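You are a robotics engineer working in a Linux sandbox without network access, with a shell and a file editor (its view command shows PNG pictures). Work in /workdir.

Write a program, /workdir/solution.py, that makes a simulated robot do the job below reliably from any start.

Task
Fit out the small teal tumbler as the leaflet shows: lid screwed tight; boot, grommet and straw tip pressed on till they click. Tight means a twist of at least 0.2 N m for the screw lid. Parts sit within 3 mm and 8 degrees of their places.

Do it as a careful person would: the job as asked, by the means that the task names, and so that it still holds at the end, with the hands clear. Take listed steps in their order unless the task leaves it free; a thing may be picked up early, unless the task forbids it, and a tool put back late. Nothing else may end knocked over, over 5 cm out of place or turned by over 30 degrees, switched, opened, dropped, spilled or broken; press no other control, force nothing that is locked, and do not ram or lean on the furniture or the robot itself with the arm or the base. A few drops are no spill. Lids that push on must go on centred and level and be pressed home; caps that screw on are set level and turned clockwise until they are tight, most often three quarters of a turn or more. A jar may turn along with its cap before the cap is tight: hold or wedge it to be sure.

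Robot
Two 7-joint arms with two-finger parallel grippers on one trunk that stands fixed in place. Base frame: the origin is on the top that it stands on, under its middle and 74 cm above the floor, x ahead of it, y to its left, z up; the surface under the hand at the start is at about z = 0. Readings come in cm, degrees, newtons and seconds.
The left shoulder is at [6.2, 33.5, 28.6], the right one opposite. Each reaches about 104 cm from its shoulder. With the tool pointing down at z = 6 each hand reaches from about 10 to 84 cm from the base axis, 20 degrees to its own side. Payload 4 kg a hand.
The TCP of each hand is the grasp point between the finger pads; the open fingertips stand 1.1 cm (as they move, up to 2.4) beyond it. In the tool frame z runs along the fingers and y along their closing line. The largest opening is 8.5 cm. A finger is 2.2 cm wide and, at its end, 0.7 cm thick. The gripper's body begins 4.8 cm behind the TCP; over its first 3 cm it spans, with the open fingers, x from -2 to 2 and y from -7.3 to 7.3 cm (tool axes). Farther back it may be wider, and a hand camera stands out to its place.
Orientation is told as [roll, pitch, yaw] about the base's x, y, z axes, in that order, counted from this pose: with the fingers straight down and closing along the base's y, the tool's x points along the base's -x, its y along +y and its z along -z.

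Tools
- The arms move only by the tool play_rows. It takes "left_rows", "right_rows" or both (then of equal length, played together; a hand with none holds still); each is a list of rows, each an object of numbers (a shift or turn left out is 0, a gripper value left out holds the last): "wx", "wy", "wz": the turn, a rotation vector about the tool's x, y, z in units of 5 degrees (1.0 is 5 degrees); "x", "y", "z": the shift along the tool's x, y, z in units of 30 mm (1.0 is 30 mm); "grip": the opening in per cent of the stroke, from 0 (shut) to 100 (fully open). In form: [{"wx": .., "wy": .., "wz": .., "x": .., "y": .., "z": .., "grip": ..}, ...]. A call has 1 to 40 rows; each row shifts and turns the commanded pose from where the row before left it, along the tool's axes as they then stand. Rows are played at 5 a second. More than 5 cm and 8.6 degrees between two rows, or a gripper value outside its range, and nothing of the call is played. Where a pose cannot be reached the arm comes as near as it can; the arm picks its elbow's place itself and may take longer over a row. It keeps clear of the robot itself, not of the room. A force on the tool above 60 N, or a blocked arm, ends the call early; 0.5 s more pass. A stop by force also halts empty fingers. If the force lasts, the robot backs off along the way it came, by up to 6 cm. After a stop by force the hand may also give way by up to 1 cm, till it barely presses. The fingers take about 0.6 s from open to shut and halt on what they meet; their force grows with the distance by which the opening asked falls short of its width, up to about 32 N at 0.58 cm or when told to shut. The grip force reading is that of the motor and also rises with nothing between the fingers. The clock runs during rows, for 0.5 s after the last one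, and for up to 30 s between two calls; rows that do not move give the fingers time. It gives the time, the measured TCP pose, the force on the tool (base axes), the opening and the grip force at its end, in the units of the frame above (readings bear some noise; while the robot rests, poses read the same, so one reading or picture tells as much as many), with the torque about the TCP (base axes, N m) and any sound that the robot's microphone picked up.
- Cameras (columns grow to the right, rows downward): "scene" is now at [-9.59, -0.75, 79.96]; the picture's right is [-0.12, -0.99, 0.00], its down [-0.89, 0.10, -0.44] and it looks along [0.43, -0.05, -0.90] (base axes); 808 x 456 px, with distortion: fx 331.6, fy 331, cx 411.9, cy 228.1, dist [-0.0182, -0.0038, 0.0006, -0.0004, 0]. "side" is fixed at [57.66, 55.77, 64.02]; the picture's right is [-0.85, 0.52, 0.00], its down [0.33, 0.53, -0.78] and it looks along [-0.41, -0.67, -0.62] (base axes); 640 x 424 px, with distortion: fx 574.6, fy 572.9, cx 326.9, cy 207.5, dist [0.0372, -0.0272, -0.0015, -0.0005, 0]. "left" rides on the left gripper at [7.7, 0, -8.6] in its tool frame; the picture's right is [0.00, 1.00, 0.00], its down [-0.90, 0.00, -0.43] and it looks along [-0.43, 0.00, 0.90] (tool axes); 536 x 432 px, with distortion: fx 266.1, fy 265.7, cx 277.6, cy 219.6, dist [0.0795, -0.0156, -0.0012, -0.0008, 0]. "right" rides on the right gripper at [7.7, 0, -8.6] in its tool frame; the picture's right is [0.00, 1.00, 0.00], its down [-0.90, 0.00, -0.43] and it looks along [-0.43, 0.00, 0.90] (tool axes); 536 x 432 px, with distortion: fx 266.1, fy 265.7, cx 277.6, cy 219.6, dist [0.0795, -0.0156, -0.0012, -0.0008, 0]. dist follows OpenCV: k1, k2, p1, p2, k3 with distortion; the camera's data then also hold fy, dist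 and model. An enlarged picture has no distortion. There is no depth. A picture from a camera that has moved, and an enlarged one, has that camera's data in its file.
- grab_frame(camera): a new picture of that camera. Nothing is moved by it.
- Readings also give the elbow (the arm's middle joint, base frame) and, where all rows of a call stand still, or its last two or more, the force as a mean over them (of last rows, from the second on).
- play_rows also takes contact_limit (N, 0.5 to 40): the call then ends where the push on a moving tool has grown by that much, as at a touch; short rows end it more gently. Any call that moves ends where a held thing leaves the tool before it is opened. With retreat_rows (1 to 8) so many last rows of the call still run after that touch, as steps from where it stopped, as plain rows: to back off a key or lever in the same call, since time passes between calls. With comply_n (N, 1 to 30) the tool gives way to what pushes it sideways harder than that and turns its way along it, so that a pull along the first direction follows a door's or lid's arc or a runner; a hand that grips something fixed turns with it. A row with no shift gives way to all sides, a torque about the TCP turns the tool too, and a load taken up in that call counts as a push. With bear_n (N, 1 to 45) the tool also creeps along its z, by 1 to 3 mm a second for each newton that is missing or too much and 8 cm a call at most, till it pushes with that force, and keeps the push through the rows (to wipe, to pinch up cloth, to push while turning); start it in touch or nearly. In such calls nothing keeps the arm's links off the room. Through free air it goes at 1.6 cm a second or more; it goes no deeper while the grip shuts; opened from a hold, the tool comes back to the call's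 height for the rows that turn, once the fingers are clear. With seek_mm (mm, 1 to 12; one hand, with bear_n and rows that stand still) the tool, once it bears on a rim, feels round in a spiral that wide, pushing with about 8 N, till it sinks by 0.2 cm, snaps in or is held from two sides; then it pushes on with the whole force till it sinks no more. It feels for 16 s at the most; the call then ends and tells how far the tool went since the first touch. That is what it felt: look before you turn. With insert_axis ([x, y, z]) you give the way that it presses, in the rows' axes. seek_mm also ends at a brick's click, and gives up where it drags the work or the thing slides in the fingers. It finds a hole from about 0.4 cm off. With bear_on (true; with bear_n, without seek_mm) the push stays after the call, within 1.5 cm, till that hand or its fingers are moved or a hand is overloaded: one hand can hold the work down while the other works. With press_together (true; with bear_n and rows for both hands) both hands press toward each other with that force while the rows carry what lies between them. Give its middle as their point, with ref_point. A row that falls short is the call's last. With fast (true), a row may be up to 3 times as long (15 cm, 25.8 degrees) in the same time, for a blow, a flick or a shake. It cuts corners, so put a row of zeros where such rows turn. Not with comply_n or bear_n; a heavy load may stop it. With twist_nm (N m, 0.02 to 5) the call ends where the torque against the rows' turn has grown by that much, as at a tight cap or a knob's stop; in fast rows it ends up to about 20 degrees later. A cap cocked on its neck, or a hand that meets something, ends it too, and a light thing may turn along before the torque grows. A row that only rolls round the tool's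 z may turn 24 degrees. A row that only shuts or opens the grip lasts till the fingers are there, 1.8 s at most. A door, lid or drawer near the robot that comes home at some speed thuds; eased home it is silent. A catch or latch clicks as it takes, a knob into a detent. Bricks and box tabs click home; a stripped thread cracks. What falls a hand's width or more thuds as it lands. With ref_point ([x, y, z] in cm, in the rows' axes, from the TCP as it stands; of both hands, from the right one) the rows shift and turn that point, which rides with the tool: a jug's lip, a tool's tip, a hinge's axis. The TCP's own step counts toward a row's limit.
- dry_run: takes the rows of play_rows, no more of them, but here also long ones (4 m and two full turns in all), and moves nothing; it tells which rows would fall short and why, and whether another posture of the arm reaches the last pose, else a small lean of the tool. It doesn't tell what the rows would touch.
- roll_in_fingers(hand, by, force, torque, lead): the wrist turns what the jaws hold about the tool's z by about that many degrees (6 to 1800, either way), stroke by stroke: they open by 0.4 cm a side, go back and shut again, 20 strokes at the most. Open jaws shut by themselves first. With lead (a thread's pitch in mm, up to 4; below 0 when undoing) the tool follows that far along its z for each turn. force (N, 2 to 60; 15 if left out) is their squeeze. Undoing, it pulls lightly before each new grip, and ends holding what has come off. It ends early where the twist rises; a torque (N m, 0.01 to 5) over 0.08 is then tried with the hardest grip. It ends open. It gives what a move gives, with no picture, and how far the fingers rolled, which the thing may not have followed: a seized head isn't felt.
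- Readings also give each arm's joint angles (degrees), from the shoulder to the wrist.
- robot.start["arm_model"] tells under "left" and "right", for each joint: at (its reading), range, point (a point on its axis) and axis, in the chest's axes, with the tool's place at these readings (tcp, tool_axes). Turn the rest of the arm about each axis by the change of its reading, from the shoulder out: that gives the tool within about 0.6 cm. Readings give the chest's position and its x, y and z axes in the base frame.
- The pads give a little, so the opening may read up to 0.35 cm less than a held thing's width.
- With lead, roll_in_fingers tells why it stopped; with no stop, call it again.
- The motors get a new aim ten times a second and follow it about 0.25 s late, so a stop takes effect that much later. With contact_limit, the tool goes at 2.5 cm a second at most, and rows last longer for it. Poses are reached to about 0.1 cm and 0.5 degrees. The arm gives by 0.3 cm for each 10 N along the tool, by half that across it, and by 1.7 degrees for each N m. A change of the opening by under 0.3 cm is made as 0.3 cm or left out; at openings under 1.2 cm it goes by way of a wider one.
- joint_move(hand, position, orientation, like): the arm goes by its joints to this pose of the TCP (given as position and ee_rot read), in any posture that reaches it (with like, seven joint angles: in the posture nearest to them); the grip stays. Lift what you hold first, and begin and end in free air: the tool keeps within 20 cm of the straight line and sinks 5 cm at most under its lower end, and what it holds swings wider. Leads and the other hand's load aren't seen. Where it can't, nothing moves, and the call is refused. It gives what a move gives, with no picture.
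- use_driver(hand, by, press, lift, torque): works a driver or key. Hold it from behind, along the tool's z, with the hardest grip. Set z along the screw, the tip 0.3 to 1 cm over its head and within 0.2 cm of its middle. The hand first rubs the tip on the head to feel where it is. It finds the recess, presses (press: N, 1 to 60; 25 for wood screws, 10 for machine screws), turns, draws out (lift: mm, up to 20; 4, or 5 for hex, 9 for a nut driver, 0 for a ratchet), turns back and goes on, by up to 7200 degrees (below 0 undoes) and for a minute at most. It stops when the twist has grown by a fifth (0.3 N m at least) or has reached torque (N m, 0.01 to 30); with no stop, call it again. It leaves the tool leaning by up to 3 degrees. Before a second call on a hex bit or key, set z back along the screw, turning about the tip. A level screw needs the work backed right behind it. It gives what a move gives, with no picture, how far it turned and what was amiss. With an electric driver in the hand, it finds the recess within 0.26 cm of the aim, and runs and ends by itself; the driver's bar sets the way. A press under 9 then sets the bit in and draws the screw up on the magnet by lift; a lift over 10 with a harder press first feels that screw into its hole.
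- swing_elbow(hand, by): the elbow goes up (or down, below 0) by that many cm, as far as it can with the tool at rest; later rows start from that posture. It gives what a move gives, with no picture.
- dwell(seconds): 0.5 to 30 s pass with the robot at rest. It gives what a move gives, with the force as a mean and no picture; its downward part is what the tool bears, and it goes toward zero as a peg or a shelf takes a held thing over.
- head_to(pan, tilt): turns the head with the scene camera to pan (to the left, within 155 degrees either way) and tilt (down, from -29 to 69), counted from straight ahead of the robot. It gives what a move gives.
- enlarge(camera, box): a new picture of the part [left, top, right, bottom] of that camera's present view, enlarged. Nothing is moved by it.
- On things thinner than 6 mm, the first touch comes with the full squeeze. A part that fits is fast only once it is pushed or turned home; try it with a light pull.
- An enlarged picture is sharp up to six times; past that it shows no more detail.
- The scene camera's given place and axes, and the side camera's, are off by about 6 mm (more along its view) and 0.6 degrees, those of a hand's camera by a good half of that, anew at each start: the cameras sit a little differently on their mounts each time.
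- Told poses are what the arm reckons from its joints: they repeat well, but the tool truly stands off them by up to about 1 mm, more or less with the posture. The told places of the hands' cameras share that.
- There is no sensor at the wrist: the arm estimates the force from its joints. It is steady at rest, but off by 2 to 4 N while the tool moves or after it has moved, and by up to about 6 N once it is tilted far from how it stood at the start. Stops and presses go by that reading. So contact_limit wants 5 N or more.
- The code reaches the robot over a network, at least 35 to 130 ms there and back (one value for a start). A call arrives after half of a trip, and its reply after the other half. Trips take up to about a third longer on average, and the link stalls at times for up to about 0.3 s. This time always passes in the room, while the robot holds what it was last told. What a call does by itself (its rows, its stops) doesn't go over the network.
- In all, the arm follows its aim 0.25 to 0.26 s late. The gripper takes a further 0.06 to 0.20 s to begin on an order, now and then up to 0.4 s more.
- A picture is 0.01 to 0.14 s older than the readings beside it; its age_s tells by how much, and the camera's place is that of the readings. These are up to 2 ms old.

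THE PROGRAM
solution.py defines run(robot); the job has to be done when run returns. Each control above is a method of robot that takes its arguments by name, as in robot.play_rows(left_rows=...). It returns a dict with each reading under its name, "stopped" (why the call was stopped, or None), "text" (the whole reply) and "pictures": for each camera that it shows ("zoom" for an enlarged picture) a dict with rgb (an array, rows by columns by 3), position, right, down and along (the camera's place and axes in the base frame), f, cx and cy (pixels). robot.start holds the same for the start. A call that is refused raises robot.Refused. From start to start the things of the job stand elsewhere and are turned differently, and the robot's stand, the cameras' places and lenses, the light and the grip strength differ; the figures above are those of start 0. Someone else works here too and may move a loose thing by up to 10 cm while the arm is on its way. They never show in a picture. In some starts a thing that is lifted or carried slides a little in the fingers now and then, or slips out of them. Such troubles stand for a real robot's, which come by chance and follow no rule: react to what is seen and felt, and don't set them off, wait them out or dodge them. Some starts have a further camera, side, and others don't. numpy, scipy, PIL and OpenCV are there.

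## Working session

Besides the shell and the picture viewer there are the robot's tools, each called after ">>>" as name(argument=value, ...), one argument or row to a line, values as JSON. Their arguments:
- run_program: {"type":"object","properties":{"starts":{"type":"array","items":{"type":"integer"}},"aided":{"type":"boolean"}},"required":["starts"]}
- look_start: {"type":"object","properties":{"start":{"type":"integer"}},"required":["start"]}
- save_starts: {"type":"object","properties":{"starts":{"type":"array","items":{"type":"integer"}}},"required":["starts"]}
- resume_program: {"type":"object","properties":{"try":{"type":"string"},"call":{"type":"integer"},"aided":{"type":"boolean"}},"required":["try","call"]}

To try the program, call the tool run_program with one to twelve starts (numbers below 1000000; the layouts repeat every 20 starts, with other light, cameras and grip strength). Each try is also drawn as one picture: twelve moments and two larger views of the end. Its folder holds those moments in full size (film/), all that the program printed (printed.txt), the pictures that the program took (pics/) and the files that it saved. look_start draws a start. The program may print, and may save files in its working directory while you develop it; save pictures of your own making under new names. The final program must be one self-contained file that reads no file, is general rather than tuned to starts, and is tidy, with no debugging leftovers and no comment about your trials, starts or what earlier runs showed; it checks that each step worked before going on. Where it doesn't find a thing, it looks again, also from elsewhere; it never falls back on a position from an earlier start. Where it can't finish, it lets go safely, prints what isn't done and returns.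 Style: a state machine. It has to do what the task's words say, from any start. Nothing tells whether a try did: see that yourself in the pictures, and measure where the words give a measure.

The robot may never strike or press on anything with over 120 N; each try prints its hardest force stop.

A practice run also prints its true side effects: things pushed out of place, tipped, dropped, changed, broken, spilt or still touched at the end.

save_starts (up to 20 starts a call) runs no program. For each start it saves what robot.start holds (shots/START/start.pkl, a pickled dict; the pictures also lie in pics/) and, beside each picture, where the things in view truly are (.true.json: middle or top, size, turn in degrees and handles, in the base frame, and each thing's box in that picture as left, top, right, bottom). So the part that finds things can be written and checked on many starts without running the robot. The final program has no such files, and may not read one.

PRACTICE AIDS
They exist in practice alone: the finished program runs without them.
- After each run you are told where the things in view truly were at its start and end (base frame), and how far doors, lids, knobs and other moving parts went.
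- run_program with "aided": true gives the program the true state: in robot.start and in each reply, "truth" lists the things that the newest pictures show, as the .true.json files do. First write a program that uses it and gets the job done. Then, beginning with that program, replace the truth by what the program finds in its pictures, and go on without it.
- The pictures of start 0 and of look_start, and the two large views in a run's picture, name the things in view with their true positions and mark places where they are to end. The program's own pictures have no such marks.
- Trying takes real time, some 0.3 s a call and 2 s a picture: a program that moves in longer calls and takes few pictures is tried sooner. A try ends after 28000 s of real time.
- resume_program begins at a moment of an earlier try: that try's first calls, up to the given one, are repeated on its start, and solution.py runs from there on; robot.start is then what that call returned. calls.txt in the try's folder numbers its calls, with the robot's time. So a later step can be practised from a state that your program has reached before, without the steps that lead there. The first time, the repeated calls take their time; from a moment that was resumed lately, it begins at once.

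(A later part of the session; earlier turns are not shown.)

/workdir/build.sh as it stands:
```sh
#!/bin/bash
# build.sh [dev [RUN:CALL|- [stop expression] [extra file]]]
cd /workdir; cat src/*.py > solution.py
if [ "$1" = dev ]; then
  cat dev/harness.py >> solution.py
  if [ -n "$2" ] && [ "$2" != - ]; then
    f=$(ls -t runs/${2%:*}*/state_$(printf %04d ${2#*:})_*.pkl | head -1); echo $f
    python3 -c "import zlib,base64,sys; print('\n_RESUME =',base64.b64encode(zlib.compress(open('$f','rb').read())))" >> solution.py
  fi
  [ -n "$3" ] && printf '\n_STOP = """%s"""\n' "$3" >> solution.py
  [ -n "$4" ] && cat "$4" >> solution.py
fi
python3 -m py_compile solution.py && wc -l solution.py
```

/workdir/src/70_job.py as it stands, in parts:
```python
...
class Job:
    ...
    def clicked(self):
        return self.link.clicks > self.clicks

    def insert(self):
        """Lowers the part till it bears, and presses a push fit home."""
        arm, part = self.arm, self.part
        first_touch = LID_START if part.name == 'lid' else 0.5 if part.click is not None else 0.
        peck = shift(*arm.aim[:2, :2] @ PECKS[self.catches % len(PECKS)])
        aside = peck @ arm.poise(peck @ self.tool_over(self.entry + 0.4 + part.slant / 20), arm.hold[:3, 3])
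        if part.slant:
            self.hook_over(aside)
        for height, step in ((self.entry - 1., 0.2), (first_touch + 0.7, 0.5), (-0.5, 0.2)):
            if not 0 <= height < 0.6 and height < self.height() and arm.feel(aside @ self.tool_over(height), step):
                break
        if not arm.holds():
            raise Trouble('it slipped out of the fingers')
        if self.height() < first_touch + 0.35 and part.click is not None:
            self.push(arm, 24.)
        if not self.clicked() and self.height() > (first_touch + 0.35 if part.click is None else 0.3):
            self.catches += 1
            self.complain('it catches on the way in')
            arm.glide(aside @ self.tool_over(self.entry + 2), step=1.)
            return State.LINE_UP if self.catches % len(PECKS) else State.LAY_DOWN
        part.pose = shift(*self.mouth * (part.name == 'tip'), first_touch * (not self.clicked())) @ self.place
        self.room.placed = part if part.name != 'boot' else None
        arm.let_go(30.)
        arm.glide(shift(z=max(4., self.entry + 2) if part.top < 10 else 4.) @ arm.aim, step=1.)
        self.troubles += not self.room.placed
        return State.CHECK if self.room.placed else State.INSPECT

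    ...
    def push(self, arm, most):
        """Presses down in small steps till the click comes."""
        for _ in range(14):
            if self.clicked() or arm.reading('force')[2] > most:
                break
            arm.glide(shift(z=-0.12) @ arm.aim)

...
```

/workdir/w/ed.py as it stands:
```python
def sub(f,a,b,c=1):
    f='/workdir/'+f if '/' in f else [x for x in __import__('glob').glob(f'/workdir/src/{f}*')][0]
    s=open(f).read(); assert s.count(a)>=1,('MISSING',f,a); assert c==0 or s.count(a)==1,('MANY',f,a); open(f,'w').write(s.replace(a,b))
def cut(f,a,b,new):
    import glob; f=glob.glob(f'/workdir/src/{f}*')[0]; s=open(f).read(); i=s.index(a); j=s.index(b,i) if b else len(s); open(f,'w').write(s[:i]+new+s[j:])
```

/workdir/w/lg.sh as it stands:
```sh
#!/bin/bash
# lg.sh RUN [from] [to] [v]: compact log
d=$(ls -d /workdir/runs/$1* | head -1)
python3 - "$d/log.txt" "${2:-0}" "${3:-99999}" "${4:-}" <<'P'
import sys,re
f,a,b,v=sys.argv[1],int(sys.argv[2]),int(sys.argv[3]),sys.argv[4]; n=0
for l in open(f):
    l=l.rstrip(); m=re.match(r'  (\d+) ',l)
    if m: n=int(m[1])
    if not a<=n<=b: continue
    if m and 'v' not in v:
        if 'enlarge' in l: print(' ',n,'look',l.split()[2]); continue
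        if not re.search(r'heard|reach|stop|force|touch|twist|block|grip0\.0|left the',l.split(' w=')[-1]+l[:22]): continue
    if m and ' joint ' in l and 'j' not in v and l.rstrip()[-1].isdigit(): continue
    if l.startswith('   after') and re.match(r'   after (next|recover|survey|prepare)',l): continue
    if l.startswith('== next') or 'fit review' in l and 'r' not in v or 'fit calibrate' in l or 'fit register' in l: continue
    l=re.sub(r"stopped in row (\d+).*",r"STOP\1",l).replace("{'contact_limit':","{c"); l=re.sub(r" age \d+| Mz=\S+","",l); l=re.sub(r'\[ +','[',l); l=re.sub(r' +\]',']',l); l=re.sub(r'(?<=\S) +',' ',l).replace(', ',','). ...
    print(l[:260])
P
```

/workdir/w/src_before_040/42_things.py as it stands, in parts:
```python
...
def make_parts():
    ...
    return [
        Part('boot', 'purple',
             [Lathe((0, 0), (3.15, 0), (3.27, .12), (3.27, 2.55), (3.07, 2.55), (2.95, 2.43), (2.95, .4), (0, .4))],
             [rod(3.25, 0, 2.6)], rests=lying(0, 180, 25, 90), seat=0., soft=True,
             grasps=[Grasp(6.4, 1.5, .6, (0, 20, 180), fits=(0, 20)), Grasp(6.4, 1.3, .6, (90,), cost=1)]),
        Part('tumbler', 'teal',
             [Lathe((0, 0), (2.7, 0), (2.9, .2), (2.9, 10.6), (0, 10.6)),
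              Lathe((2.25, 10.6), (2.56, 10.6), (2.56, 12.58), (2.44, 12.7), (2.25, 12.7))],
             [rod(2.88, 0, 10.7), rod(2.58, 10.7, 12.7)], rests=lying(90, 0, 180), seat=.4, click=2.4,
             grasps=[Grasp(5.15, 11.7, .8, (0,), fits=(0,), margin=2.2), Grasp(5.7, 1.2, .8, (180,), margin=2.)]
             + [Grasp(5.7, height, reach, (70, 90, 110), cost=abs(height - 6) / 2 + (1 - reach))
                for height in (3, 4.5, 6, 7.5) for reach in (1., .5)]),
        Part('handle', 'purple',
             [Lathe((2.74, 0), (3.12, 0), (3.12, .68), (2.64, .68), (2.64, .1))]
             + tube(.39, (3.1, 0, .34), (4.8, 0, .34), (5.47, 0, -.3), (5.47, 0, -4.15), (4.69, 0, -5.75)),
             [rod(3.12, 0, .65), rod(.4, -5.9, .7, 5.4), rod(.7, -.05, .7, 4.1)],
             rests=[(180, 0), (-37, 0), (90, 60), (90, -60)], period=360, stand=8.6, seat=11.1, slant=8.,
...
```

```bash
cd /workdir; w/lg.sh 039_start417 126 140 v | cut -c1-160; ls runs/039_start417/state_* | head -12; cat src/20_kinematics.py | sed -n 60,107p; grep -n "def fingertip" -A12 src/*.py
```

```text
  127 l n17 t=217.8 p=[29.58,-2.27,15.45] r=[-0.1,-0.2,120.1] F=[-1.0,0.5,4.0] w=4.09 T[29.6,-2.2,6.9]/0 {c 6} STOP14
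  128 l n2 t=218.8 p=[29.58,-2.27,15.45] r=[-0.1,-0.1,120.1] F=[-1.6,0.3,5.9] w=4.09 T[29.6,-2.2,6.9]/0
  129 l n2 t=219.7 p=[29.59,-2.24,15.44] r=[0.0,0.0,120.1] F=[-1.9,-0.6,7.6] w=4.09 T[29.6,-2.2,6.9]/0
  130 l n2 t=220.6 p=[29.61,-2.3,15.43] r=[-0.1,-0.1,120.1] F=[-2.0,0.2,9.6] w=4.09 T[29.6,-2.2,6.9]/0
  131 l n2 t=221.6 p=[29.62,-2.3,15.42] r=[0.0,0.0,120.1] F=[-2.3,0.0,11.8] w=4.12 T[29.6,-2.3,6.9]/0
  132 l n2 t=222.5 p=[29.64,-2.3,15.42] r=[-0.1,0.0,120.1] F=[-2.0,0.7,15.6] w=4.16 T[29.7,-2.3,6.8]/0
  133 l n2 t=223.5 p=[29.62,-2.33,15.4] r=[-0.2,0.1,120.1] F=[-1.6,0.9,18.0] w=4.19 T[29.7,-2.3,6.8]/0
  134 l n2 t=224.9 p=[29.56,-2.39,15.47] r=[0.2,0.2,119.8] F=[-2.6,0.1,19.6] w=3.7 T[29.7,-2.3,6.8]/0
  135 l n2 t=226.3 p=[29.58,-2.43,15.4] r=[0.0,0.3,119.7] F=[-1.8,-0.3,21.6] w=3.96 T[29.8,-2.3,6.8]/1
  136 l n2 t=227.3 p=[29.55,-2.43,15.31] r=[0.0,0.2,119.7] F=[-2.7,0.8,22.6] w=3.96 T[29.7,-2.3,6.8]/0 heard: snap
  137 l n3 t=228.2 p=[29.53,-2.06,17.67] r=[0.3,0.4,119.8] F=[1.2,-0.4,1.6] w=4.12 T[29.7,-2.2,6.8]/0 STOP3
   after press cpu 0.1: tumbler at [29.58 -2.2 6.75] err [-0.12 0. -0.05] tilt 0.0/0
== check tumbler [137]
  139 l grip8.5 t=230.7 p=[29.57,-2.25,18.04] r=[0.0,-0.2,120.1] F=[0.3,-0.5,2.8] w=8.51 T[29.7,-2.2,6.8]/0
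  140 enlarge left [183,146,361,290]
     fit cup_shift score 0.88 shown 0.46 step [0.08 -0.04 -0.] [0. 0. 0.]
   after check cpu 0.5: tumbler at [29.71 -2.31 6.75] err [0.01 -0.11 -0.05] tilt 0.0/0
== inspect handle [140]
runs/039_start417/state_0000_prepare.pkl
runs/039_start417/state_0020_survey.pkl
runs/039_start417/state_0027_inspect.pkl
runs/039_start417/state_0027_next.pkl
runs/039_start417/state_0032_inspect.pkl
runs/039_start417/state_0032_next.pkl
runs/039_start417/state_0035_pick.pkl
runs/039_start417/state_0043_hand_over.pkl
runs/039_start417/state_0057_line_up.pkl
runs/039_start417/state_0065_insert.pkl
runs/039_start417/state_0088_check.pkl
runs/039_start417/state_0091_press.pkl
def fingertip(opening):
    """How far the fingertips stand beyond the TCP."""
    return 1.1 + 5.715 * (np.sqrt(1 - (opening / 11.43 - 0.1) ** 2) - 0.766)


def hand_balls(opening):
    """Balls (x, y, z, radius in the tool frame) that cover the gripper and the wrist."""
    h, e = opening / 2, fingertip(opening)
    finger = [(x, h + 0.35, e - 0.35, 0.36) for x in (-0.75, 0., 0.75)]
    finger += [(x, h + 0.7, e - back, 0.7) for x in (-0.45, 0.45) for back in (1.2, 2.2, 3.2)]
    for x in (-0.7, 0.7):
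        finger += [(x, h + 0.6, e - 5., 1.2), (x, h + 2., e - 4.9, 1.2), (x, 5.9, -7.6, 1.3),
                   (x, h / 2 + 3.9, e / 2 - 6.2, 1.2), (x, 2.3, -7.5, 2.2)]
    body = [(0, 0, -11.5, 4.), (0, 0, -15.5, 4.2), (0, 0, -20, 4.3), (0, 0, -25.5, 4.7),
            (0, 0, -HAND, 5.), (8.3, 0, -11.2, 2.2), (5.3, 0, -13, 1.2), (-4.4, 0, -11.4, 2.4)]
    body += [(6.6, y, -17, 2.3) for y in (-3, 0, 3)]
    return np.array(finger + [(x, -y, z, r) for x, y, z, r in finger] + body)


def link_balls(side, joints):
    """Balls (base frame) that cover the upper arm and the forearm."""
    elbow, wrist, _ = forward(side, joints)
    centres = [shoulder(side) + (elbow - shoulder(side)) * t for t in (0.2, 0.4, 0.6, 0.8, 1.)]
    centres += [elbow + (wrist - elbow) * t for t in (0.2, 0.4, 0.6, 0.8)]
    centres = np.stack(centres, -2)
    return np.concatenate([centres, np.full(centres.shape[:-1] + (1,), 5.3)], -1)


def place_balls(pose, balls):
    centres = carry(pose, balls[:, :3])
    return np.concatenate([centres, np.broadcast_to(balls[:, 3:], centres.shape[:-1] + (1,))], -1)


def gap_to_solids(balls, solids):
    gap = balls[..., 2]
    for solid in solids:
        gap = np.minimum(gap, solid.distance(balls[..., :3]))
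    return np.min(gap - balls[..., 3], -1)


def gap_to_balls(balls, others):
    a, b = balls[..., :3], others[..., :3]
    square = (np.sum(a * a, -1)[..., :, None] + np.sum(b * b, -1)[..., None, :]
              - 2 * a @ np.swapaxes(b, -1, -2))
    gap = np.sqrt(np.maximum(square, 0)) - balls[..., :, None, 3] - others[..., None, :, 3]
    return gap.min((-1, -2))


src/20_kinematics.py:60:def fingertip(opening):
src/20_kinematics.py-61-    """How far the fingertips stand beyond the TCP."""
src/20_kinematics.py-62-    return 1.1 + 5.715 * (np.sqrt(1 - (opening / 11.43 - 0.1) ** 2) - 0.766)
src/20_kinematics.py-63-
src/20_kinematics.py-64-
src/20_kinematics.py-65-def hand_balls(opening):
src/20_kinematics.py-66-    """Balls (x, y, z, radius in the tool frame) that cover the gripper and the wrist."""
src/20_kinematics.py-67-    h, e = opening / 2, fingertip(opening)
src/20_kinematics.py-68-    finger = [(x, h + 0.35, e - 0.35, 0.36) for x in (-0.75, 0., 0.75)]
src/20_kinematics.py-69-    finger += [(x, h + 0.7, e - back, 0.7) for x in (-0.45, 0.45) for back in (1.2, 2.2, 3.2)]
src/20_kinematics.py-70-    for x in (-0.7, 0.7):
src/20_kinematics.py-71-        finger += [(x, h + 0.6, e - 5., 1.2), (x, h + 2., e - 4.9, 1.2), (x, 5.9, -7.6, 1.3),
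src/20_kinematics.py-72-                   (x, h / 2 + 3.9, e / 2 - 6.2, 1.2), (x, 2.3, -7.5, 2.2)]
```

```bash
cd /workdir; cat src/60_plans.py
```

```text
# --------------------------------------------------------------------------- planning

SPINS = np.arange(0., 360., 15.)
HANDLE_HEADING = 235.       # toward the robot, where it keeps out of a steadying hand's way
HOVER = 4.5                 # the height from which a part is lined up
REGRIP_COST = 12.           # of putting a part down to take it anew
SWEEP = 6.                  # by which a part is pushed out of a corner
STROKE_ANGLE = 240.         # of one turn of the wrist on the lid


def tightness(gap, least, wanted):
    """A cost that grows as a gap shrinks from wanted to least, and forbids less."""
    return np.where(gap < least, np.inf, 3 * np.maximum(0, (wanted - gap) / (wanted - least)) ** 2)


def best_way(arm, runs, costs, solids, travel=1 / 300):
    """The cheapest of some runs of tool poses: its index, first joints and cost."""
    index = np.flatnonzero(np.isfinite(costs))
    if not len(index):
        return None, None, np.inf
    joints, cost = arm.postures(runs[index], solids)
    cost = cost + costs[index] + travel * np.abs(joints - arm.joints).max(1)
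    best = np.argmin(cost)
    return index[best], joints[best], cost[best]


def best_arm(arms, runs, costs, solids, purpose, **options):
    """The arm that does best with one of the runs, that run's index and its first joints."""
    ways = [(arm, *best_way(arm, runs, costs, solids, **options)) for arm in arms]
    arm, index, joints, cost = min(ways, key=lambda way: way[3])
    if not np.isfinite(cost):
        raise Trouble(f'no hand can {purpose}')
    return arm, index, joints


def plan_look(room, arms, point, heights, part=None):
    """The arm, joints and tool pose for a look down on a point, with the part in plain view."""
    solids = room.solids()
    leans = np.concatenate([np.eye(4)[None], turn('z', SPINS[::3]) @ turn('y', 25)])
    tools = shift(*point) @ pairs(pairs(leans, shift(z=heights)), turn('z', SPINS[::2])) @ HANG
    costs = tightness(gap_to_solids(place_balls(tools, hand_balls(STROKE)), solids + room.trunk()), 1.5, 4.)
    costs += between(tools[:, :3, 2], -UP) / 15 + norm(tools[:, :3, 3] - point, axis=1) / 4
    if part:
        marks = carry(part.pose, part.hull[::len(part.hull) // 25])
        sights = (tools @ arms[0].mount)[:, None, :3, 3] - marks
        along = np.linspace(0.03, 0.9, 24)[:, None, None]
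        rays = marks + along[..., None] * sights
        hidden = np.any([solid.distance(rays) < along for solid in room.solids([part])
                         if solid.distance(point) < 18], (0, 1))
        plain = in_sight(carry(inv(tools), marks).reshape(-1, 3), arms[0].mount[:3, 3], finger_blocks(STROKE))
        costs += 12 * (hidden | ~plain.reshape(sights.shape[:2])).mean(1)
        if part.name == 'straw' and part is not room.placed:        # seen end-on, it shows neither height nor lean
            costs += 6 * np.maximum(0, 1 - np.abs(wrap(between(sights.mean(1), part.pose[:3, 2]), 180.)) / 30)
    arm, index, joints = best_arm(arms, tools[:, None], costs, solids, 'look there')
    return arm, joints, tools[index]


def headings(room, part):
    """The turns about the vertical at which the part may go on, and their costs."""
    if part.name == 'handle':
        return SPINS, (wrap(SPINS - HANDLE_HEADING) / 45) ** 2
    if part.name == 'daisy':
        return azimuth(room.named['handle'].pose[:3, 0]) + SPINS[::4], np.zeros(6)
    return SPINS, np.zeros(len(SPINS))


def socket(room, part):
    """The pose of the part's place, and the height above it at which the part enters."""
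    if part.name == 'boot':
        return shift(*room.free_spot(4.5, [part])), 0.5
    place = shift(*room.named['boot'].pose[:3, 3]) @ shift(z=part.seat)
    return place, max(other.heights(other.pose).max() for other in room.fitted()) - place[2, 3]


def plan_place(room, arm, part, grasp, hold, place, entry):
    """How an arm that holds the part so can put it on: hovering pose, joints and cost."""
    solids = room.solids(room.fitted() + [part])
    spins, costs = headings(room, part)
    seated = place @ turn('z', spins)
    runs = shift(z=[entry + HOVER, 0.]) @ (seated @ inv(hold))[:, None]
    gap = gap_to_solids(place_balls(runs, hand_balls(grasp.opening)), solids + room.trunk()).min(1)
    if part.name == 'handle':
        gap = np.minimum(gap, gap_to_solids(place_balls(seated, part.balls), solids))
    if part.click is not None:          # the pads must not land before it is in
        cup = [solid for other in room.fitted() for solid in other.solids()]
        costs = costs + tightness(gap_to_solids(place_balls(runs[:, 1], hand_balls(grasp.width)), cup), -0.13, 0.1)
    index, joints, cost = best_way(arm, runs, costs + tightness(gap, 0.3, 2.), solids)
    return (None, None, cost) if index is None else (runs[index, 0], joints, cost)


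def ways_to_take(room, arms, part):
    """Every free way to take the part where it lies, cheapest first."""
    neighbours = room.stack() if room.placed else [part]
    cup = [solid for other in room.stack() if other is not part for solid in other.solids()]
    if part.name == 'handle' and part.in_holder():
        neighbours.append(room.post)
    solids = room.solids(neighbours)
    near = [solid for solid in solids + room.trunk() if solid.distance(part.middle()) < 40]
    surface = np.column_stack([part.hull, np.zeros(len(part.hull))])[::len(part.hull) // 150 + 1]
    ways = []
    for pose in (part.pose @ flip for flip in part.ways_up()):
        for grasp in part.grasps:
            lean = between((pose @ grasp.tools)[:, :3, 2], -UP)
            index = np.flatnonzero(lean < 62)
            if not len(index):
                continue
            grips, wide = grasp.tools[index], hand_balls(grasp.opening)
            back = fingertip(grasp.opening) + 1.5 - carry(inv(grips), surface[:, :3])[..., 2].min(1)
            runs = (pose @ grips)[:, None] @ shift(z=-np.outer(back, [1, .5, .2, 0]))
            gap = np.minimum(gap_to_solids(place_balls(runs, wide), near).min(1),
                             gap_to_solids(place_balls(runs[:, -1], hand_balls(grasp.width)), near))
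            costs = grasp.costs[index] + 6 * ~grasp.fits[index] + (lean[index] / 30) ** 2 + tightness(gap, 0.05, 1.)
            if cup:
                wanted = 0.1 if room.placed else 1.5
                costs += 8 * np.maximum(0, wanted - gap_to_solids(place_balls(runs, wide), cup).min(1))
            costs[gap_to_balls(place_balls(grips, wide), surface) < 0.1] = np.inf
            free = np.flatnonzero(np.isfinite(costs))
            for arm in arms if len(free) else ():
                joints, cost = arm.postures(runs[free][:, ::3], solids)
                cost = cost + costs[free] + np.abs(joints - arm.joints).max(1) / 300
                ways += [SimpleNamespace(arm=arm, grasp=grasp, pose=pose, grip=grips[k], fits=grasp.fits[index[k]],
                                         start=runs[k, 0], joints=q, cost=c)
                         for k, q, c in zip(free, joints, cost) if c < 40]
    return sorted(ways, key=lambda way: way.cost)


def plan_pick(room, arms, part, doubts):
    """The best way to take the part so that it can go on, at once or by a change of hands.

    doubts lists the ways that have failed."""
    place, entry = socket(room, part)
    best, least = None, np.inf
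    for way in ways_to_take(room, arms, part)[:120]:
        if way.cost >= least - 0.3:
            break
        hold = inv(way.grip)
        cost = way.cost + 3 * sum(norm(way.start - other.start) < 1.5 for other in doubts)
        if way.fits:
            cost += min(plan_place(room, way.arm, part, way.grasp, hold, place, entry)[2], REGRIP_COST + 6)
        elif best is None or best.fits or cost + 1 < best.cost:
            takes = ways_to_take_over(room, way.arm, part, way.grasp, hold)
            cost += min([take.cost for take in takes] + [REGRIP_COST])
        else:
            continue
        if cost < least:
            best, least = way, cost
    return best


def plan_sweep(room, arms, part):
    """How shut fingertips can sweep the part to a freer place: the arm, its joints and the tool's poses."""
    solids, middle, hull = room.solids([part]), part.middle(), carry(part.pose, part.hull)
    ways = (turn('z', azimuth(part.pose[:3, 2]) + SPINS[::2]) @ shift(1.))[:, :3, 3]
    ends = middle * (1, 1, 0) + SWEEP * ways
    costs = room.crowding(ends, part.radius + 3, [part]) + norm(ends - room.middle(), axis=1) / 10
    for share in (0.3, 0.6, 1.):
        swept = shift(*(share * SWEEP * ways + 0.3 * UP).T) @ part.pose
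        costs[gap_to_solids(place_balls(swept, part.balls), solids) < 0] = np.inf
    tools = pairs(pairs(turn('z', SPINS[::3]), turn('y', [0., 20., 40.])), turn('z', SPINS[::3])) @ HANG
    balls = place_balls(tools, hand_balls(0.))
    tools = shift(z=hull[:, 2].min() + 0.2 - np.min(balls[..., 2] - balls[..., 3], 1)) @ tools
    tools[:, :2, 3] = middle[:2] - fingertip(0.) * tools[:, :2, 2]
    runs = []
    for way in ways:
        behind = np.min((hull - middle) @ way) - 1.8
        path = np.outer(behind + (SWEEP + 1) * np.array([0, 0, .5, 1, 1]), way) + np.outer([3, 0, 0, 0, 3], UP)
        runs.append(shift(*path.T) @ tools[:, None])
    runs = np.concatenate(runs)
    costs = np.repeat(costs, len(tools)) + between(runs[:, 0, :3, 2], -UP) / 15
    costs += tightness(gap_to_solids(place_balls(runs, hand_balls(0.)), solids + room.trunk()).min(1), 0.05, 1.)
    arm, index, joints = best_arm(arms, runs, costs, solids, 'get at it')
    return arm, joints, runs[index]


def ways_to_take_over(room, giver, part, held_by, hold):
    """The grasps by which the other hand can take the part from the giver and put it on."""
    place, entry = socket(room, part)
    hands = [place_balls(inv(hold), hand_balls(opening)) for opening in (held_by.width, held_by.opening)]
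    ways = []
    for flip in part.ways_up():
        for grasp in (grasp for grasp in part.grasps if grasp.fits.any()):
            grips = grasp.tools[grasp.fits]
            runs = (flip @ grips)[:, None] @ shift(z=[-3., -1.5, 0.])
            shut = place_balls(flip @ grips, hand_balls(grasp.width))
            gap = np.min([gap_to_balls(place_balls(runs, hand_balls(grasp.opening)), hands[0]).min(1),
                          gap_to_balls(shut, hands[0]), gap_to_balls(shut, hands[1])], 0)
            costs = grasp.costs[grasp.fits] + tightness(gap, 0.05, 0.8)
            ways += [SimpleNamespace(grasp=grasp, flip=flip, grip=grip, cost=cost)
                     for grip, cost in zip(grips, costs) if np.isfinite(cost)]
    ways = sorted(ways, key=lambda way: way.cost)[:12]
    for way in ways:
        way.cost += plan_place(room, giver.other, part, way.grasp, inv(way.grip), place, entry)[2]
    return sorted((way for way in ways if np.isfinite(way.cost)), key=lambda way: way.cost)


def plan_meeting(room, giver, standoff):
    """Where two hands can meet over the table, and how the second one takes the part."""
    taker, part, solids = giver.other, giver.part, room.solids()
    chance = np.random.default_rng(2)
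    poses = shift(*chance.uniform((27, -12, 14), (40, 12, 32), (5000, 3)).T)
    poses[:, :3, :3] = Rotation.from_quat(chance.normal(size=(5000, 4))).as_matrix()
    poses = poses @ shift(*-part.centre)
    plans = []
    for way in ways_to_take_over(room, giver, part, giver.grasp, giver.hold)[:6]:
        runs = {giver: poses[:, None] @ inv(giver.hold) @ shift(z=[0., -6.]),
                taker: poses[:, None] @ way.flip @ way.grip @ shift(z=[-standoff, 0.])}
        likely = np.flatnonzero(np.all([(run[:, 0, 2, 2] < 0.2) & (run[:, 0, 1, 2] * SIDES[arm.side] < 0.1)
                                        for arm, run in runs.items()], 0))
        cost = way.cost + poses[likely, 2, 3] / 15 + between(runs[taker][likely, 0, :3, 2], -UP) / 60
        joints = {}
        for arm, run in runs.items():
            joints[arm], more = arm.postures(run[likely], solids)
            cost = cost + more + np.abs(joints[arm] - arm.joints).max(1) / 300
        for k in np.argsort(cost)[:20]:
            hands = [place_balls(runs[arm][likely[k]], arm.tool_balls(None if arm is giver else STROKE)) for arm in runs]
            links = [link_balls(arm.side, joints[arm][k]) for arm in runs]
            gap = min(*(gap_to_solids(hand, solids + room.trunk()).min() for hand in hands),
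                      gap_to_balls(*links) - 2, *(gap_to_balls(hands[i], links[1 - i]).min() - 2 for i in (0, 1)))
            plans.append(SimpleNamespace(way=way, cost=cost[k] + tightness(gap, 2., 5.),
                                         poses={arm: runs[arm][likely[k], 0] for arm in runs},
                                         joints={arm: joints[arm][k] for arm in runs}))
    plan = min(plans, key=lambda plan: plan.cost, default=None)
    return plan if plan and np.isfinite(plan.cost) else None


def plan_lay(room, arm):
    """How the held part can be put down at a free place, as upright as it will rest: joints and tool poses."""
    part, solids = arm.part, room.solids()
    tools = pairs(turn('z', SPINS), turn('y', np.arange(-60., 61., 6.))) @ HANG
    held = carry(tools @ arm.hold, part.hull[::len(part.hull) // 300 + 1])
    hands = place_balls(tools, hand_balls(arm.grasp.opening))
    bottom = held[..., 2].min(1)
    lowest = np.minimum(bottom, np.min(hands[..., 2] - hands[..., 3], 1) - 0.15)
    tilt = between((tools @ arm.hold)[:, :3, 2], UP)
    unrest = np.min([np.abs(tilt - abs(rest)) for rest, _ in part.rests], 0)
    costs = 6 * (bottom - lowest) + unrest / 5 + tilt / 20 + between(tools[:, :3, 2], -UP) / 40
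    spot = room.free_spot(min(part.radius, 6.) + 5, [], (30., 10. * SIDES[arm.side]))
    tools = shift(*(spot - np.column_stack([held[..., :2].mean(1), lowest])).T) @ tools
    runs = shift(z=[4., -0.2]) @ tools[:, None]
    gap = gap_to_solids(place_balls(shift(z=2.) @ tools, arm.tool_balls()), solids + room.trunk())
    index, joints, _ = best_way(arm, runs, costs + tightness(gap, 0.5, 2.), solids)
    if index is None:
        raise Trouble('there is no place to put it down')
    return joints, runs[index]


def lid_grips(room, sweep):
    """Runs of tool poses that come down on the lid and turn it clockwise, and their gaps."""
    lid = room.named['lid']
    grips = shift(*lid.pose[:3, 3]) @ turn('z', SPINS) @ shift(z=0.6 + fingertip(lid.grasps[0].width)) @ HANG
    runs = grips[:, None] @ np.concatenate([shift(z=[-3.5]), turn('z', np.linspace(0, sweep, int(sweep / 40) + 2))])
    solids = room.solids(room.fitted() + [lid]) + room.trunk()
    return runs, gap_to_solids(place_balls(runs, hand_balls(lid.grasps[0].opening)), solids).min(1)


def plan_turn(room, arms, sweep):
    """The arm, joints and tool pose from which the lid can be turned that far."""
    runs, gap = lid_grips(room, sweep)
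    arm, index, joints = best_arm(arms, runs, tightness(gap, 0.5, 2.), room.solids(room.fitted()), 'turn it')
    return arm, joints, runs[index, 0]


def plan_tightening(room, arms, sweep):
    """One hand round the tumbler's body and the other on its lid, clear of each other."""
    lid, handle = room.named['lid'], room.named['handle']
    solids = room.solids(room.fitted() + [lid])
    clasps = pairs(pairs(shift(z=[5.5, 7., 8.5]), turn('z', np.arange(-110., 111., 10.))), turn('y', [55., 62., 70., 80.]))
    clasps = shift(*room.named['boot'].pose[:3, 3]) @ pairs(clasps, turn('z', [0., 180.])) @ HANG @ shift(z=-0.9)
    clasps = clasps[:, None] @ shift(z=[-7., -3.5, 0.])
    hands = place_balls(clasps, hand_balls(7.8))
    costs = tightness(gap_to_solids(hands, solids + room.trunk() + handle.solids()[1:]).min(1), 0.6, 2.5)
    costs += tightness(gap_to_solids(hands[:, -1], [solid for part in (room.named['boot'], handle, lid)
                                                    for solid in part.solids()]), 0.3, 1.)
    free = np.flatnonzero(np.isfinite(costs))
    twists, gap = lid_grips(room, sweep)
    turning = place_balls(twists, hand_balls(lid.grasps[0].opening))
    plans = []
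    for holder in arms if len(free) else ():
        joints, cost = holder.postures(clasps[free], solids)
        twist_joints, twist_cost = holder.other.postures(twists, solids)
        links = link_balls(holder.other.side, twist_joints)
        for k in np.argsort(cost + costs[free])[:25]:
            body = np.concatenate([hands[free[k], -1], link_balls(holder.side, joints[k])])
            between_arms = np.minimum(gap_to_balls(turning, body).min(1), gap_to_balls(links, body) - 2)
            total = cost[k] + costs[free[k]] + twist_cost + tightness(gap, 0.5, 2.) + tightness(between_arms, 0.8, 3.)
            j = np.argmin(total)
            plans.append(SimpleNamespace(holder=holder, clasp=clasps[free[k]], clasp_joints=joints[k],
                                         twist=twists[j], twist_joints=twist_joints[j], cost=total[j]))
    plan = min(plans, key=lambda plan: plan.cost, default=None)
    return plan if plan and np.isfinite(plan.cost) else None
```

```bash
cd /workdir; python3 - <<'P'
exec(open('w/ed.py').read())
sub('70',"for _ in range(14):\n            if self.clicked()","for _ in range(24):\n            if self.clicked()")
sub('70',"self.push(arm, 24.)","self.push(arm, 27.)")
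P
./build.sh dev 039_start417:65 "self.part.name=='handle'"
```

```text
runs/039_start417/state_0065_insert.pkl
2575 solution.py
```

>>> resume_program(
  try="039_start417",
  call=65,
  aided=true,
)

```text
start 417: the program ran to its end; ended at 138 s after 25 calls; force stops 0; side effects: none; picture: runs/040_start417/film.png
truly, at the start (base frame, cm): silicone boot middle [29.3, -2.1, 1.3], turned -122.0 degrees; ring handle middle [27.8, 13.0, 5.9], turned -82.0 degrees; seal ring middle [26.9, 22.9, 2.9], turned -82.0 degrees; drinking straw middle [40.0, -23.5, 9.1], turned -82.0 degrees; daisy topper middle [28.5, -20.6, 3.2], turned -82.0 degrees; small teal tumbler middle [42.6, 11.1, 4.6], turned 29.0 degrees; screw lid middle [35.3, -24.4, 2.8], turned -87.0 degrees; straw grommet middle [27.7, -15.1, 2.0], turned -82.0 degrees; straw tip middle [29.3, -26.0, 3.9], turned -82.0 degrees; tumbler leaflet middle [61.9, 1.8, 13.3], turned -90.0 degrees; lid parts board middle [34.4, -19.7, 1.7], turned -82.0 degrees; cup parts board middle [33.3, 17.5, 4.6], turned -82.0 degrees; mica tub middle [66.5, -62.0, 3.5], turned -74.0 degrees
truly, at the end (base frame, cm): silicone boot middle [29.6, -2.2, 1.3], turned -121.0 degrees; ring handle middle [27.8, 13.0, 5.9], turned -82.0 degrees; seal ring middle [26.9, 22.9, 2.9], turned -82.0 degrees; drinking straw middle [40.0, -23.5, 9.1], turned -82.0 degrees; daisy topper middle [28.5, -20.6, 3.2], turned -82.0 degrees; small teal tumbler middle [29.6, -2.2, 6.8], turned -90.0 degrees; screw lid middle [35.3, -24.4, 2.8], turned -87.0 degrees; straw grommet middle [27.7, -15.1, 2.0], turned -82.0 degrees; straw tip middle [29.3, -26.0, 3.9], turned -82.0 degrees; lid parts board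 middle [34.4, -19.7, 1.7], turned -82.0 degrees; cup parts board middle [33.3, 17.5, 4.6], turned -82.0 degrees; tumbler leaflet middle [61.9, 1.8, 13.3], turned -90.0 degrees
[90] Not done: handle, seal, lid, grommet, straw, daisy, tip
cpu 1
```

```bash
cd /workdir; w/lg.sh 040_start417 65 140 v | cut -c1-160; grep -h "heard: snap" runs/03[6-9]*/log.txt | sed 's/.*F=\[\([^]]*\)\].* w=\([0-9.]*\).*/\2 \1/' | awk '{print ($1>3?"tumbler":$1>1.5||$1>1.3?"grom?":"small"), $1, $4}' | sort | awk '{a[$1]=a[$1]" "$2"/"$3} END{for(k in a)print k,a[k]}'
```

```text
  66 l n2 t=111.6 p=[29.43,-2.1,16.3] r=[0.0,0.3,-14.6] F=[-0.8,-0.6,2.9] w=5.25 T[29.5,-2.1,9.4]/1
  67 l n2 t=112.6 p=[29.49,-2.14,16.09] r=[0.0,0.3,-14.6] F=[-0.9,-0.8,2.2] w=5.25 T[29.6,-2.1,9.2]/1
  68 l n2 t=113.5 p=[29.45,-2.13,15.82] r=[0.0,0.3,-14.6] F=[-0.7,-1.0,1.6] w=5.25 T[29.6,-2.1,8.9]/1
  69 l n9 t=115.8 p=[29.4,-2.08,14.51] r=[0.2,-0.1,-14.7] F=[-1.3,0.1,2.7] w=5.25 T[29.5,-2.0,7.6]/1 {c 6.0}
  70 l n10 t=117.8 p=[29.43,-2.13,13.84] r=[0.2,-0.1,-14.7] F=[-1.2,-1.2,3.4] w=5.25 T[29.6,-2.1,6.9]/1 {c 6.0} STOP7
  71 l n7 t=119.0 p=[29.43,-2.14,13.84] r=[0.2,-0.1,-14.6] F=[-1.2,-1.1,3.7] w=5.25 T[29.6,-2.1,6.9]/1 {c 6.0} STOP3
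  72 l n2 t=120.0 p=[29.43,-2.15,13.83] r=[0.2,-0.2,-14.7] F=[-1.2,-1.2,5.2] w=5.25 T[29.6,-2.1,6.9]/1
  73 l n2 t=120.9 p=[29.44,-2.17,13.82] r=[0.2,-0.2,-14.7] F=[-1.5,-0.7,7.2] w=5.25 T[29.6,-2.1,6.9]/1
  74 l n2 t=121.8 p=[29.45,-2.18,13.81] r=[0.2,-0.2,-14.7] F=[-2.1,-0.3,11.9] w=5.25 T[29.6,-2.1,6.9]/1
  75 l n2 t=122.8 p=[29.46,-2.18,13.8] r=[0.1,-0.2,-14.7] F=[-2.1,-0.5,13.5] w=5.25 T[29.6,-2.1,6.9]/1
  76 l n2 t=123.7 p=[29.5,-2.19,13.78] r=[0.1,-0.3,-14.7] F=[-2.4,-0.5,15.3] w=5.25 T[29.6,-2.2,6.8]/1
  77 l n2 t=124.7 p=[29.51,-2.22,13.76] r=[0.0,-0.3,-15.0] F=[-0.4,0.4,16.8] w=5.25 T[29.6,-2.2,6.8]/1
  78 l n2 t=125.6 p=[29.51,-2.25,13.74] r=[-0.1,-0.3,-15.0] F=[-0.8,0.8,18.6] w=5.25 T[29.6,-2.2,6.8]/1
  79 l n2 t=126.5 p=[29.53,-2.26,13.69] r=[-0.2,-0.4,-15.0] F=[-0.9,-0.3,19.1] w=5.25 T[29.6,-2.2,6.8]/1
  80 l n2 t=127.5 p=[29.56,-2.29,13.6] r=[-0.2,-0.4,-15.0] F=[-0.9,0.0,18.9] w=5.25 T[29.7,-2.2,6.8]/1
  81 l n2 t=128.4 p=[29.58,-2.27,13.46] r=[-0.3,-0.4,-15.0] F=[-0.4,1.0,19.2] w=5.25 T[29.7,-2.2,6.8]/1
  82 l n2 t=129.4 p=[29.58,-2.3,13.42] r=[-0.2,-0.4,-15.0] F=[-0.4,1.3,19.2] w=5.25 T[29.7,-2.3,6.8]/1
  83 l n2 t=130.3 p=[29.56,-2.32,13.28] r=[-0.2,-0.4,-14.9] F=[0.1,1.8,20.0] w=5.25 T[29.7,-2.3,6.8]/1
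  84 l n2 t=131.2 p=[29.64,-2.34,13.17] r=[-0.2,-0.4,-15.0] F=[-0.6,1.6,19.4] w=5.25 T[29.7,-2.3,6.8]/1
  85 l n2 t=132.2 p=[29.49,-2.26,12.99] r=[-0.1,-0.3,-15.0] F=[-1.2,2.4,18.7] w=5.25 T[29.6,-2.2,6.8]/0 heard: snap
  86 l grip7.4 t=133.8 p=[29.47,-2.23,13.0] r=[-0.1,-0.2,-15.0] F=[0.4,0.5,2.0] w=7.36 T[29.6,-2.2,6.8]/0
  87 l n5 t=135.3 p=[29.43,-2.07,16.14] r=[-0.1,-0.3,-15.0] F=[-0.2,-0.9,1.9] w=7.36 T[29.6,-2.2,6.8]/0
   after insert cpu 0.0: tumbler at [29.26 -2.25 6.75] err [-0.34 -0.05 -0.05] tilt 0.0/0
== check tumbler [87]
  89 l grip8.5 t=138.0 p=[29.28,-2.27,18.15] r=[-0.2,0.3,-0.2] F=[1.0,0.7,1.7] w=8.51 T[29.6,-2.2,6.8]/0
  90 enlarge left [187,144,366,287]
     fit cup_shift score 0.88 shown 0.32 step [0.3 -0.09 -0.] [0. -0. 0.]
   after check cpu 0.5: tumbler at [29.56 -2.34 6.75] err [-0.04 -0.14 -0.05] tilt 0.0/0
!! Not done: handle,seal,lid,grommet,straw,daisy,tip
tumbler  3.93/19.5 3.96/22.6 4.28/17.9 5.11/19.8 5.12/19.8 5.12/22.1 5.13/17.3 5.13/20.1 5.15/13.9 5.15/16.7 5.15/20.0 5.16/16.7 5.16/17.3 5.16/19.2 5.16/19.8 5.17/18.8 5.19/17.6 5.2/19.4 5.2/20.0 5.21/17.9 5.21/19.3 5.21/20.0 5.21/22.0 5.25/18.8
small  0.92/17.4 0.95/19.1 0.96/16.7 0.96/17.1 0.96/20.1 0.99/19.3 1.04/18.0 1.04/18.4 1.04/18.5 1.04/19.3 1.05/18.2 1.05/20.7 1.23/3.3 1.24/5.8 1.24/6.8 1.24/7.5 1.25/6.1 1.25/7.1 1.27/4.1 1.27/4.3 1.27/5.1 1.27/5.3 1.27/5.5 1.27/6.4 1.27/6.6 1.28/6.3 1.28/6.5 1.29/4.2 1.29/4.2 1.29/4.6 1.29/5.8 1.29/6.4 1.29/7.2 1.29/7.7
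grom?  1.32/1.8 1.33/7.4 2.11/17.1 2.11/18.9 2.12/15.4 2.12/19.7 2.12/20.0 2.15/14.8 2.16/16.2 2.18/17.7 2.19/13.9 2.2/17.5 2.21/18.5
```

```bash
cd /workdir; python3 - <<'P'
exec(open('w/ed.py').read())
sub('42',"seat=.4, click=2.4","seat=.4, click=2.2")
P
grep -n '^!!' runs/039_start419/log.txt; grep -n '^==' runs/039_start419/log.txt | grep -v next | awk '{print $2,$3,$4}' | tr '\n' ';'; echo; w/lg.sh 039_start419 183 222 v | cut -c1-170
```

```text
158:!! tumbler: it catches on the way in
400:!! lid: it catches on the way in
424:!! lid: it catches on the way in
591:!! grommet: it slipped out of the fingers
631:!! grommet: it sits askew
646:!! grommet: it sits askew
977:!! The tumbler is fitted out.
prepare boot [0];survey boot [20];inspect boot [27];inspect tumbler [32];pick tumbler [35];hand_over tumbler [42];line_up tumbler [56];insert tumbler [65];line_up tumbler [71];insert tumbler [77];check tumbler [94];inspect handle [97];pick handle [101];line_up handle [113];insert handle [119];check handle [132];inspect seal [140];pick seal [150];line_up seal [157];insert seal [164];check seal [175];inspect lid [178];pick lid [181];line_up lid [188];insert lid [194];line_up lid [200];insert lid [205];line_up lid [211];insert lid [216];check lid [224];run_down lid [232];tighten lid [268];check lid [296];inspect grommet [301];pick grommet [306];line_up grommet [313];recover grommet [318];survey grommet [322];check grommet [330];check grommet [335];pick grommet [343];hand_over grommet [350];line_up grommet [365];insert grommet [373];check grommet [386];inspect straw [395];pick straw [398];line_up straw [406];insert straw [412];check straw [421];inspect daisy [432];pick daisy [436];line_up daisy [443];insert daisy [449];check daisy [458];inspect tip [464];pick tip [469];line_up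 tip [476];insert tip [482];check tip [496];straighten tip [504];check tip [521];finish tip [524];
  184 enlarge right [188,169,366,312]
     fit pick:lid score 0.83 shown 1.00 step [-0.01 -0.08 0.01] [0. -0. 0.]
  185 r n2 t=296.2 p=[31.57,-11.81,6.73] r=[0.2,-0.1,-90.0] F=[0.6,-1.6,1.7] w=7.44 T[31.6,-11.9,2.8]/0 T[25.5,-1.4,6.8]/0
  186 r n6 t=298.0 p=[31.52,-11.9,4.37] r=[0.1,-0.1,-89.9] F=[0.9,-2.9,0.2] w=7.44 T[31.6,-11.9,2.8]/0 T[25.5,-1.4,6.8]/0 {c 7}
  187 r grip0.0 t=299.6 p=[31.53,-11.9,4.39] r=[0.1,-0.1,-89.9] F=[0.9,-2.8,0.3] w=5.95 T[31.5,-11.9,2.8]/0 T[25.5,-1.4,6.8]/0
  188 r n10 t=302.2 p=[31.54,-11.89,8.28] r=[0.1,-0.1,-90.0] F=[0.3,-1.5,-1.8] w=5.95 T[31.5,-11.9,6.7]/0 T[25.5,-1.4,6.8]/0 {c 15}
   after pick cpu 0.6: lid at [31.59 -11.87 6.67] err [0.09 0.03 -0.03] tilt 0.0/0
== line_up lid [188]
  191 r n2 t=307.6 p=[25.43,-1.24,20.4] r=[-0.1,-0.2,-90.1] F=[0.1,-3.1,-1.4] w=5.95 T[25.4,-1.3,18.8]/0 T[25.5,-1.4,6.8]/0
  192 enlarge right [164,161,392,345]
     fit see_hold score 0.81 shown 0.99 step [-0.01 -0.07 -0.] [-0.35 0.26 -0.01]
     fit see_hold score 0.81 shown 0.99 step [0. -0.07 -0.02] [-0.36 0.4 -0.09]
     fit cup_shift score 0.65 shown 0.42 step [0.07 -0.05 0.] [0. 0.01 -0.]
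     held lid at [25.41 -1.22 18.8] err [0.01 0.08 -0.] tilt 0.2/0 | top seal at [25.51 -1.27 12.93] err [0.01 0.13 0.03] tilt 0.0/0
  193 r n2 t=308.9 p=[25.55,-1.25,20.39] r=[-0.1,-0.2,-90.1] F=[-0.2,-2.9,-1.2] w=5.95 T[25.5,-1.3,18.8]/0 T[25.5,-1.4,6.8]/0
  194 enlarge right [162,162,390,345]
     fit see_hold score 0.77 shown 0.99 step [0.02 -0.02 -0.01] [0.05 -0.01 -0.]
     fit see_hold score 0.77 shown 0.99 step [0.03 -0.02 -0.02] [0.06 0.17 -0.02]
     fit cup_shift score 0.69 shown 0.42 step [-0.01 0.01 0.] [0. 0.01 -0.]
     held lid at [25.5 -1.21 18.79] err [0. 0.09 -0.01] tilt 0.2/0 | top seal at [25.51 -1.26 12.93] err [0.01 0.14 0.03] tilt 0.0/0
   after line_up cpu 0.7: lid at [25.5 -1.21 18.79] err [0. 0.09 -0.01] tilt 0.2/0
== insert lid [194]
  195 r n3 t=310.3 p=[25.54,-1.31,16.76] r=[-0.1,-0.2,-90.1] F=[0.8,-2.0,-0.1] w=5.95 T[25.5,-1.4,15.1]/0 T[25.5,-1.4,6.8]/0
  196 r n2 t=311.3 p=[25.53,-1.33,16.57] r=[-0.1,-0.3,-90.1] F=[1.0,-1.2,0.5] w=5.95 T[25.5,-1.4,14.9]/0 T[25.5,-1.4,6.8]/0
  197 r n2 t=312.2 p=[25.56,-1.32,16.31] r=[-0.1,-0.3,-90.1] F=[0.4,-1.5,0.1] w=5.95 T[25.5,-1.4,14.7]/0 T[25.5,-1.4,6.8]/0
  198 r n3 t=313.4 p=[25.55,-1.29,15.57] r=[-0.1,-0.2,-90.1] F=[-0.1,-0.9,1.6] w=5.95 T[25.5,-1.3,14.0]/0 T[25.5,-1.4,6.8]/0 {c 6.0}
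  199 r n10 t=314.6 p=[25.55,-1.26,15.49] r=[-0.1,-0.3,-90.1] F=[0.2,-1.3,2.3] w=5.95 T[25.6,-1.3,13.9]/0 T[25.5,-1.4,6.8]/0 {c 6.0} STOP3
!! lid: it catches on the way in
  200 r n4 t=315.9 p=[25.55,-1.29,17.92] r=[-0.1,0.2,-90.1] F=[1.0,-1.1,0.8] w=5.95 T[25.5,-1.3,16.3]/0 T[25.5,-1.4,6.8]/0
   after insert cpu 0.0: lid at [25.5 -1.24 16.32] err [0. 0.06 0.02] tilt 0.6/0
== line_up lid [200]
  202 r n2 t=318.4 p=[25.53,-1.33,20.37] r=[0.0,0.1,-105.0] F=[1.5,-1.8,-1.3] w=5.95 T[25.5,-1.4,18.8]/0 T[25.5,-1.4,6.8]/0
  203 enlarge right [164,163,389,345]
     fit see_hold score 0.75 shown 1.00 step [-0.02 0.05 -0.01] [-0.08 -0.18 0.02]
     fit see_hold score 0.78 shown 1.00 step [0. 0.05 -0.03] [-0.04 0.09 0.1]
     fit cup_shift score 0.73 shown 0.40 step [0.04 0.01 0.] [0. 0. -0.]
     held lid at [25.55 -1.31 18.78] err [0.05 0.09 -0.02] tilt 0.4/0 | top seal at [25.54 -1.25 12.93] err [0.04 0.15 0.03] tilt 0.0/0
  204 r n2 t=319.6 p=[25.52,-1.25,20.36] r=[-0.1,0.1,-104.9] F=[1.4,-2.6,-1.1] w=5.95 T[25.5,-1.3,18.7]/0 T[25.5,-1.4,6.8]/0
  205 enlarge right [165,164,390,346]
     fit see_hold score 0.82 shown 1.00 step [-0.02 -0.02 -0.] [-0.04 0.19 -0.01]
     fit see_hold score 0.83 shown 1.00 step [-0.02 -0.02 -0.01] [-0.02 0.27 -0.02]
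     fit cup_shift score 0.71 shown 0.39 step [-0.03 -0.01 0.] [0. 0. -0.]
     held lid at [25.51 -1.24 18.77] err [0.01 0.06 0.07] tilt 0.5/0 | top seal at [25.51 -1.26 12.93] err [0.01 0.14 0.03] tilt 0.0/0
   after line_up cpu 0.6: lid at [25.51 -1.24 18.77] err [0.01 0.06 0.07] tilt 0.5/0
== insert lid [205]
  206 r n3 t=321.1 p=[25.52,-1.17,16.76] r=[0.0,0.1,-104.9] F=[1.0,-1.5,0.3] w=5.88 T[25.5,-1.2,15.2]/0 T[25.5,-1.4,6.8]/0
  207 r n2 t=322.0 p=[25.52,-1.1,16.58] r=[0.0,0.1,-104.9] F=[0.9,-1.8,-0.5] w=5.88 T[25.5,-1.1,14.9]/0 T[25.5,-1.4,6.8]/0
  208 r n2 t=322.9 p=[25.53,-1.1,16.31] r=[0.0,0.1,-104.9] F=[0.6,-1.3,-0.2] w=5.88 T[25.5,-1.1,14.7]/0 T[25.5,-1.4,6.8]/0
  209 r n3 t=324.2 p=[25.6,-1.13,15.91] r=[0.0,0.1,-104.9] F=[1.1,-1.5,1.7] w=5.88 T[25.6,-1.2,14.3]/0 T[25.5,-1.4,6.8]/0 {c 6.0} STOP3
  210 r n2 t=325.3 p=[25.6,-1.14,15.88] r=[0.0,0.1,-104.9] F=[0.4,-1.9,1.3] w=5.88 T[25.6,-1.2,14.3]/0 T[25.5,-1.4,6.8]/0 {c 6.0} STOP2
!! lid: it catches on the way in
  211 r n4 t=326.6 p=[25.6,-1.14,17.9] r=[0.0,0.1,-105.0] F=[-1.3,-2.3,0.6] w=5.88 T[25.6,-1.2,16.3]/0 T[25.5,-1.4,6.8]/0
   after insert cpu 0.0: lid at [25.59 -1.13 16.31] err [-0.01 0.07 0.01] tilt 0.6/0
== line_up lid [211]
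  213 r n2 t=329.4 p=[25.51,-1.25,20.35] r=[-0.2,-0.3,-90.2] F=[1.0,-1.1,-0.2] w=5.88 T[25.5,-1.3,18.7]/0 T[25.5,-1.4,6.8]/0
  214 enlarge right [162,162,391,346]
     fit see_hold score 0.82 shown 0.98 step [0.02 0. 0.] [0.19 0.03 -0.01]
     fit see_hold score 0.82 shown 0.98 step [0.02 0. 0.] [0.21 0.02 -0.]
     fit cup_shift score 0.71 shown 0.41 step [0.01 0.01 0.] [0. 0.01 -0.]
     held lid at [25.5 -1.24 18.76] err [0. 0.06 0.06] tilt 0.1/0 | top seal at [25.52 -1.25 12.93] err [0.02 0.15 0.03] tilt 0.0/0
  215 r n2 t=330.6 p=[25.51,-1.25,20.35] r=[-0.3,-0.3,-90.2] F=[1.2,-1.2,-0.2] w=5.88 T[25.5,-1.3,18.7]/0 T[25.5,-1.4,6.8]/0
  216 enlarge right [162,161,391,346]
     fit see_hold score 0.78 shown 0.98 step [0. -0.01 -0.] [-0.11 0.01 0.]
     fit see_hold score 0.79 shown 0.98 step [0. -0.01 -0.] [-0.12 0.03 -0.01]
     fit cup_shift score 0.69 shown 0.42 step [-0.01 -0. 0.] [0. 0.01 -0.]
     held lid at [25.49 -1.24 18.76] err [-0.01 0.06 0.06] tilt 0.1/0 | top seal at [25.51 -1.25 12.93] err [0.01 0.15 0.03] tilt 0.0/0
   after line_up cpu 0.5: lid at [25.49 -1.24 18.76] err [-0.01 0.06 0.06] tilt 0.1/0
== insert lid [216]
  217 r n3 t=332.0 p=[25.46,-1.43,16.79] r=[0.1,0.1,-89.7] F=[0.1,-2.2,-0.5] w=5.88 T[25.5,-1.5,15.2]/0 T[25.5,-1.4,6.8]/0
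  218 r n2 t=332.9 p=[25.54,-1.43,16.53] r=[0.1,0.1,-89.8] F=[0.3,-2.4,0.2] w=5.88 T[25.5,-1.5,14.9]/0 T[25.5,-1.4,6.8]/0
  219 r n2 t=333.9 p=[25.55,-1.43,16.28] r=[0.1,0.1,-89.8] F=[0.0,-2.8,-0.1] w=5.88 T[25.6,-1.5,14.7]/0 T[25.5,-1.4,6.8]/0
  220 r n3 t=335.0 p=[25.51,-1.39,15.56] r=[0.1,0.1,-89.7] F=[-0.3,-2.7,-0.2] w=5.88 T[25.5,-1.4,14.0]/0 T[25.5,-1.4,6.8]/0 {c 6.0}
  221 r n10 t=336.9 p=[25.55,-1.47,14.95] r=[0.0,0.0,-89.8] F=[0.0,-2.4,-0.1] w=5.88 T[25.6,-1.5,13.3]/0 T[25.6,-1.5,6.8]/0 {c 6.0} STOP7
  222 r n7 t=338.1 p=[25.55,-1.43,14.95] r=[0.0,0.0,-89.7] F=[0.1,-3.5,0.3] w=5.88 T[25.6,-1.5,13.3]/0 T[25.6,-1.5,6.8]/0 {c 6.0} STOP3
```

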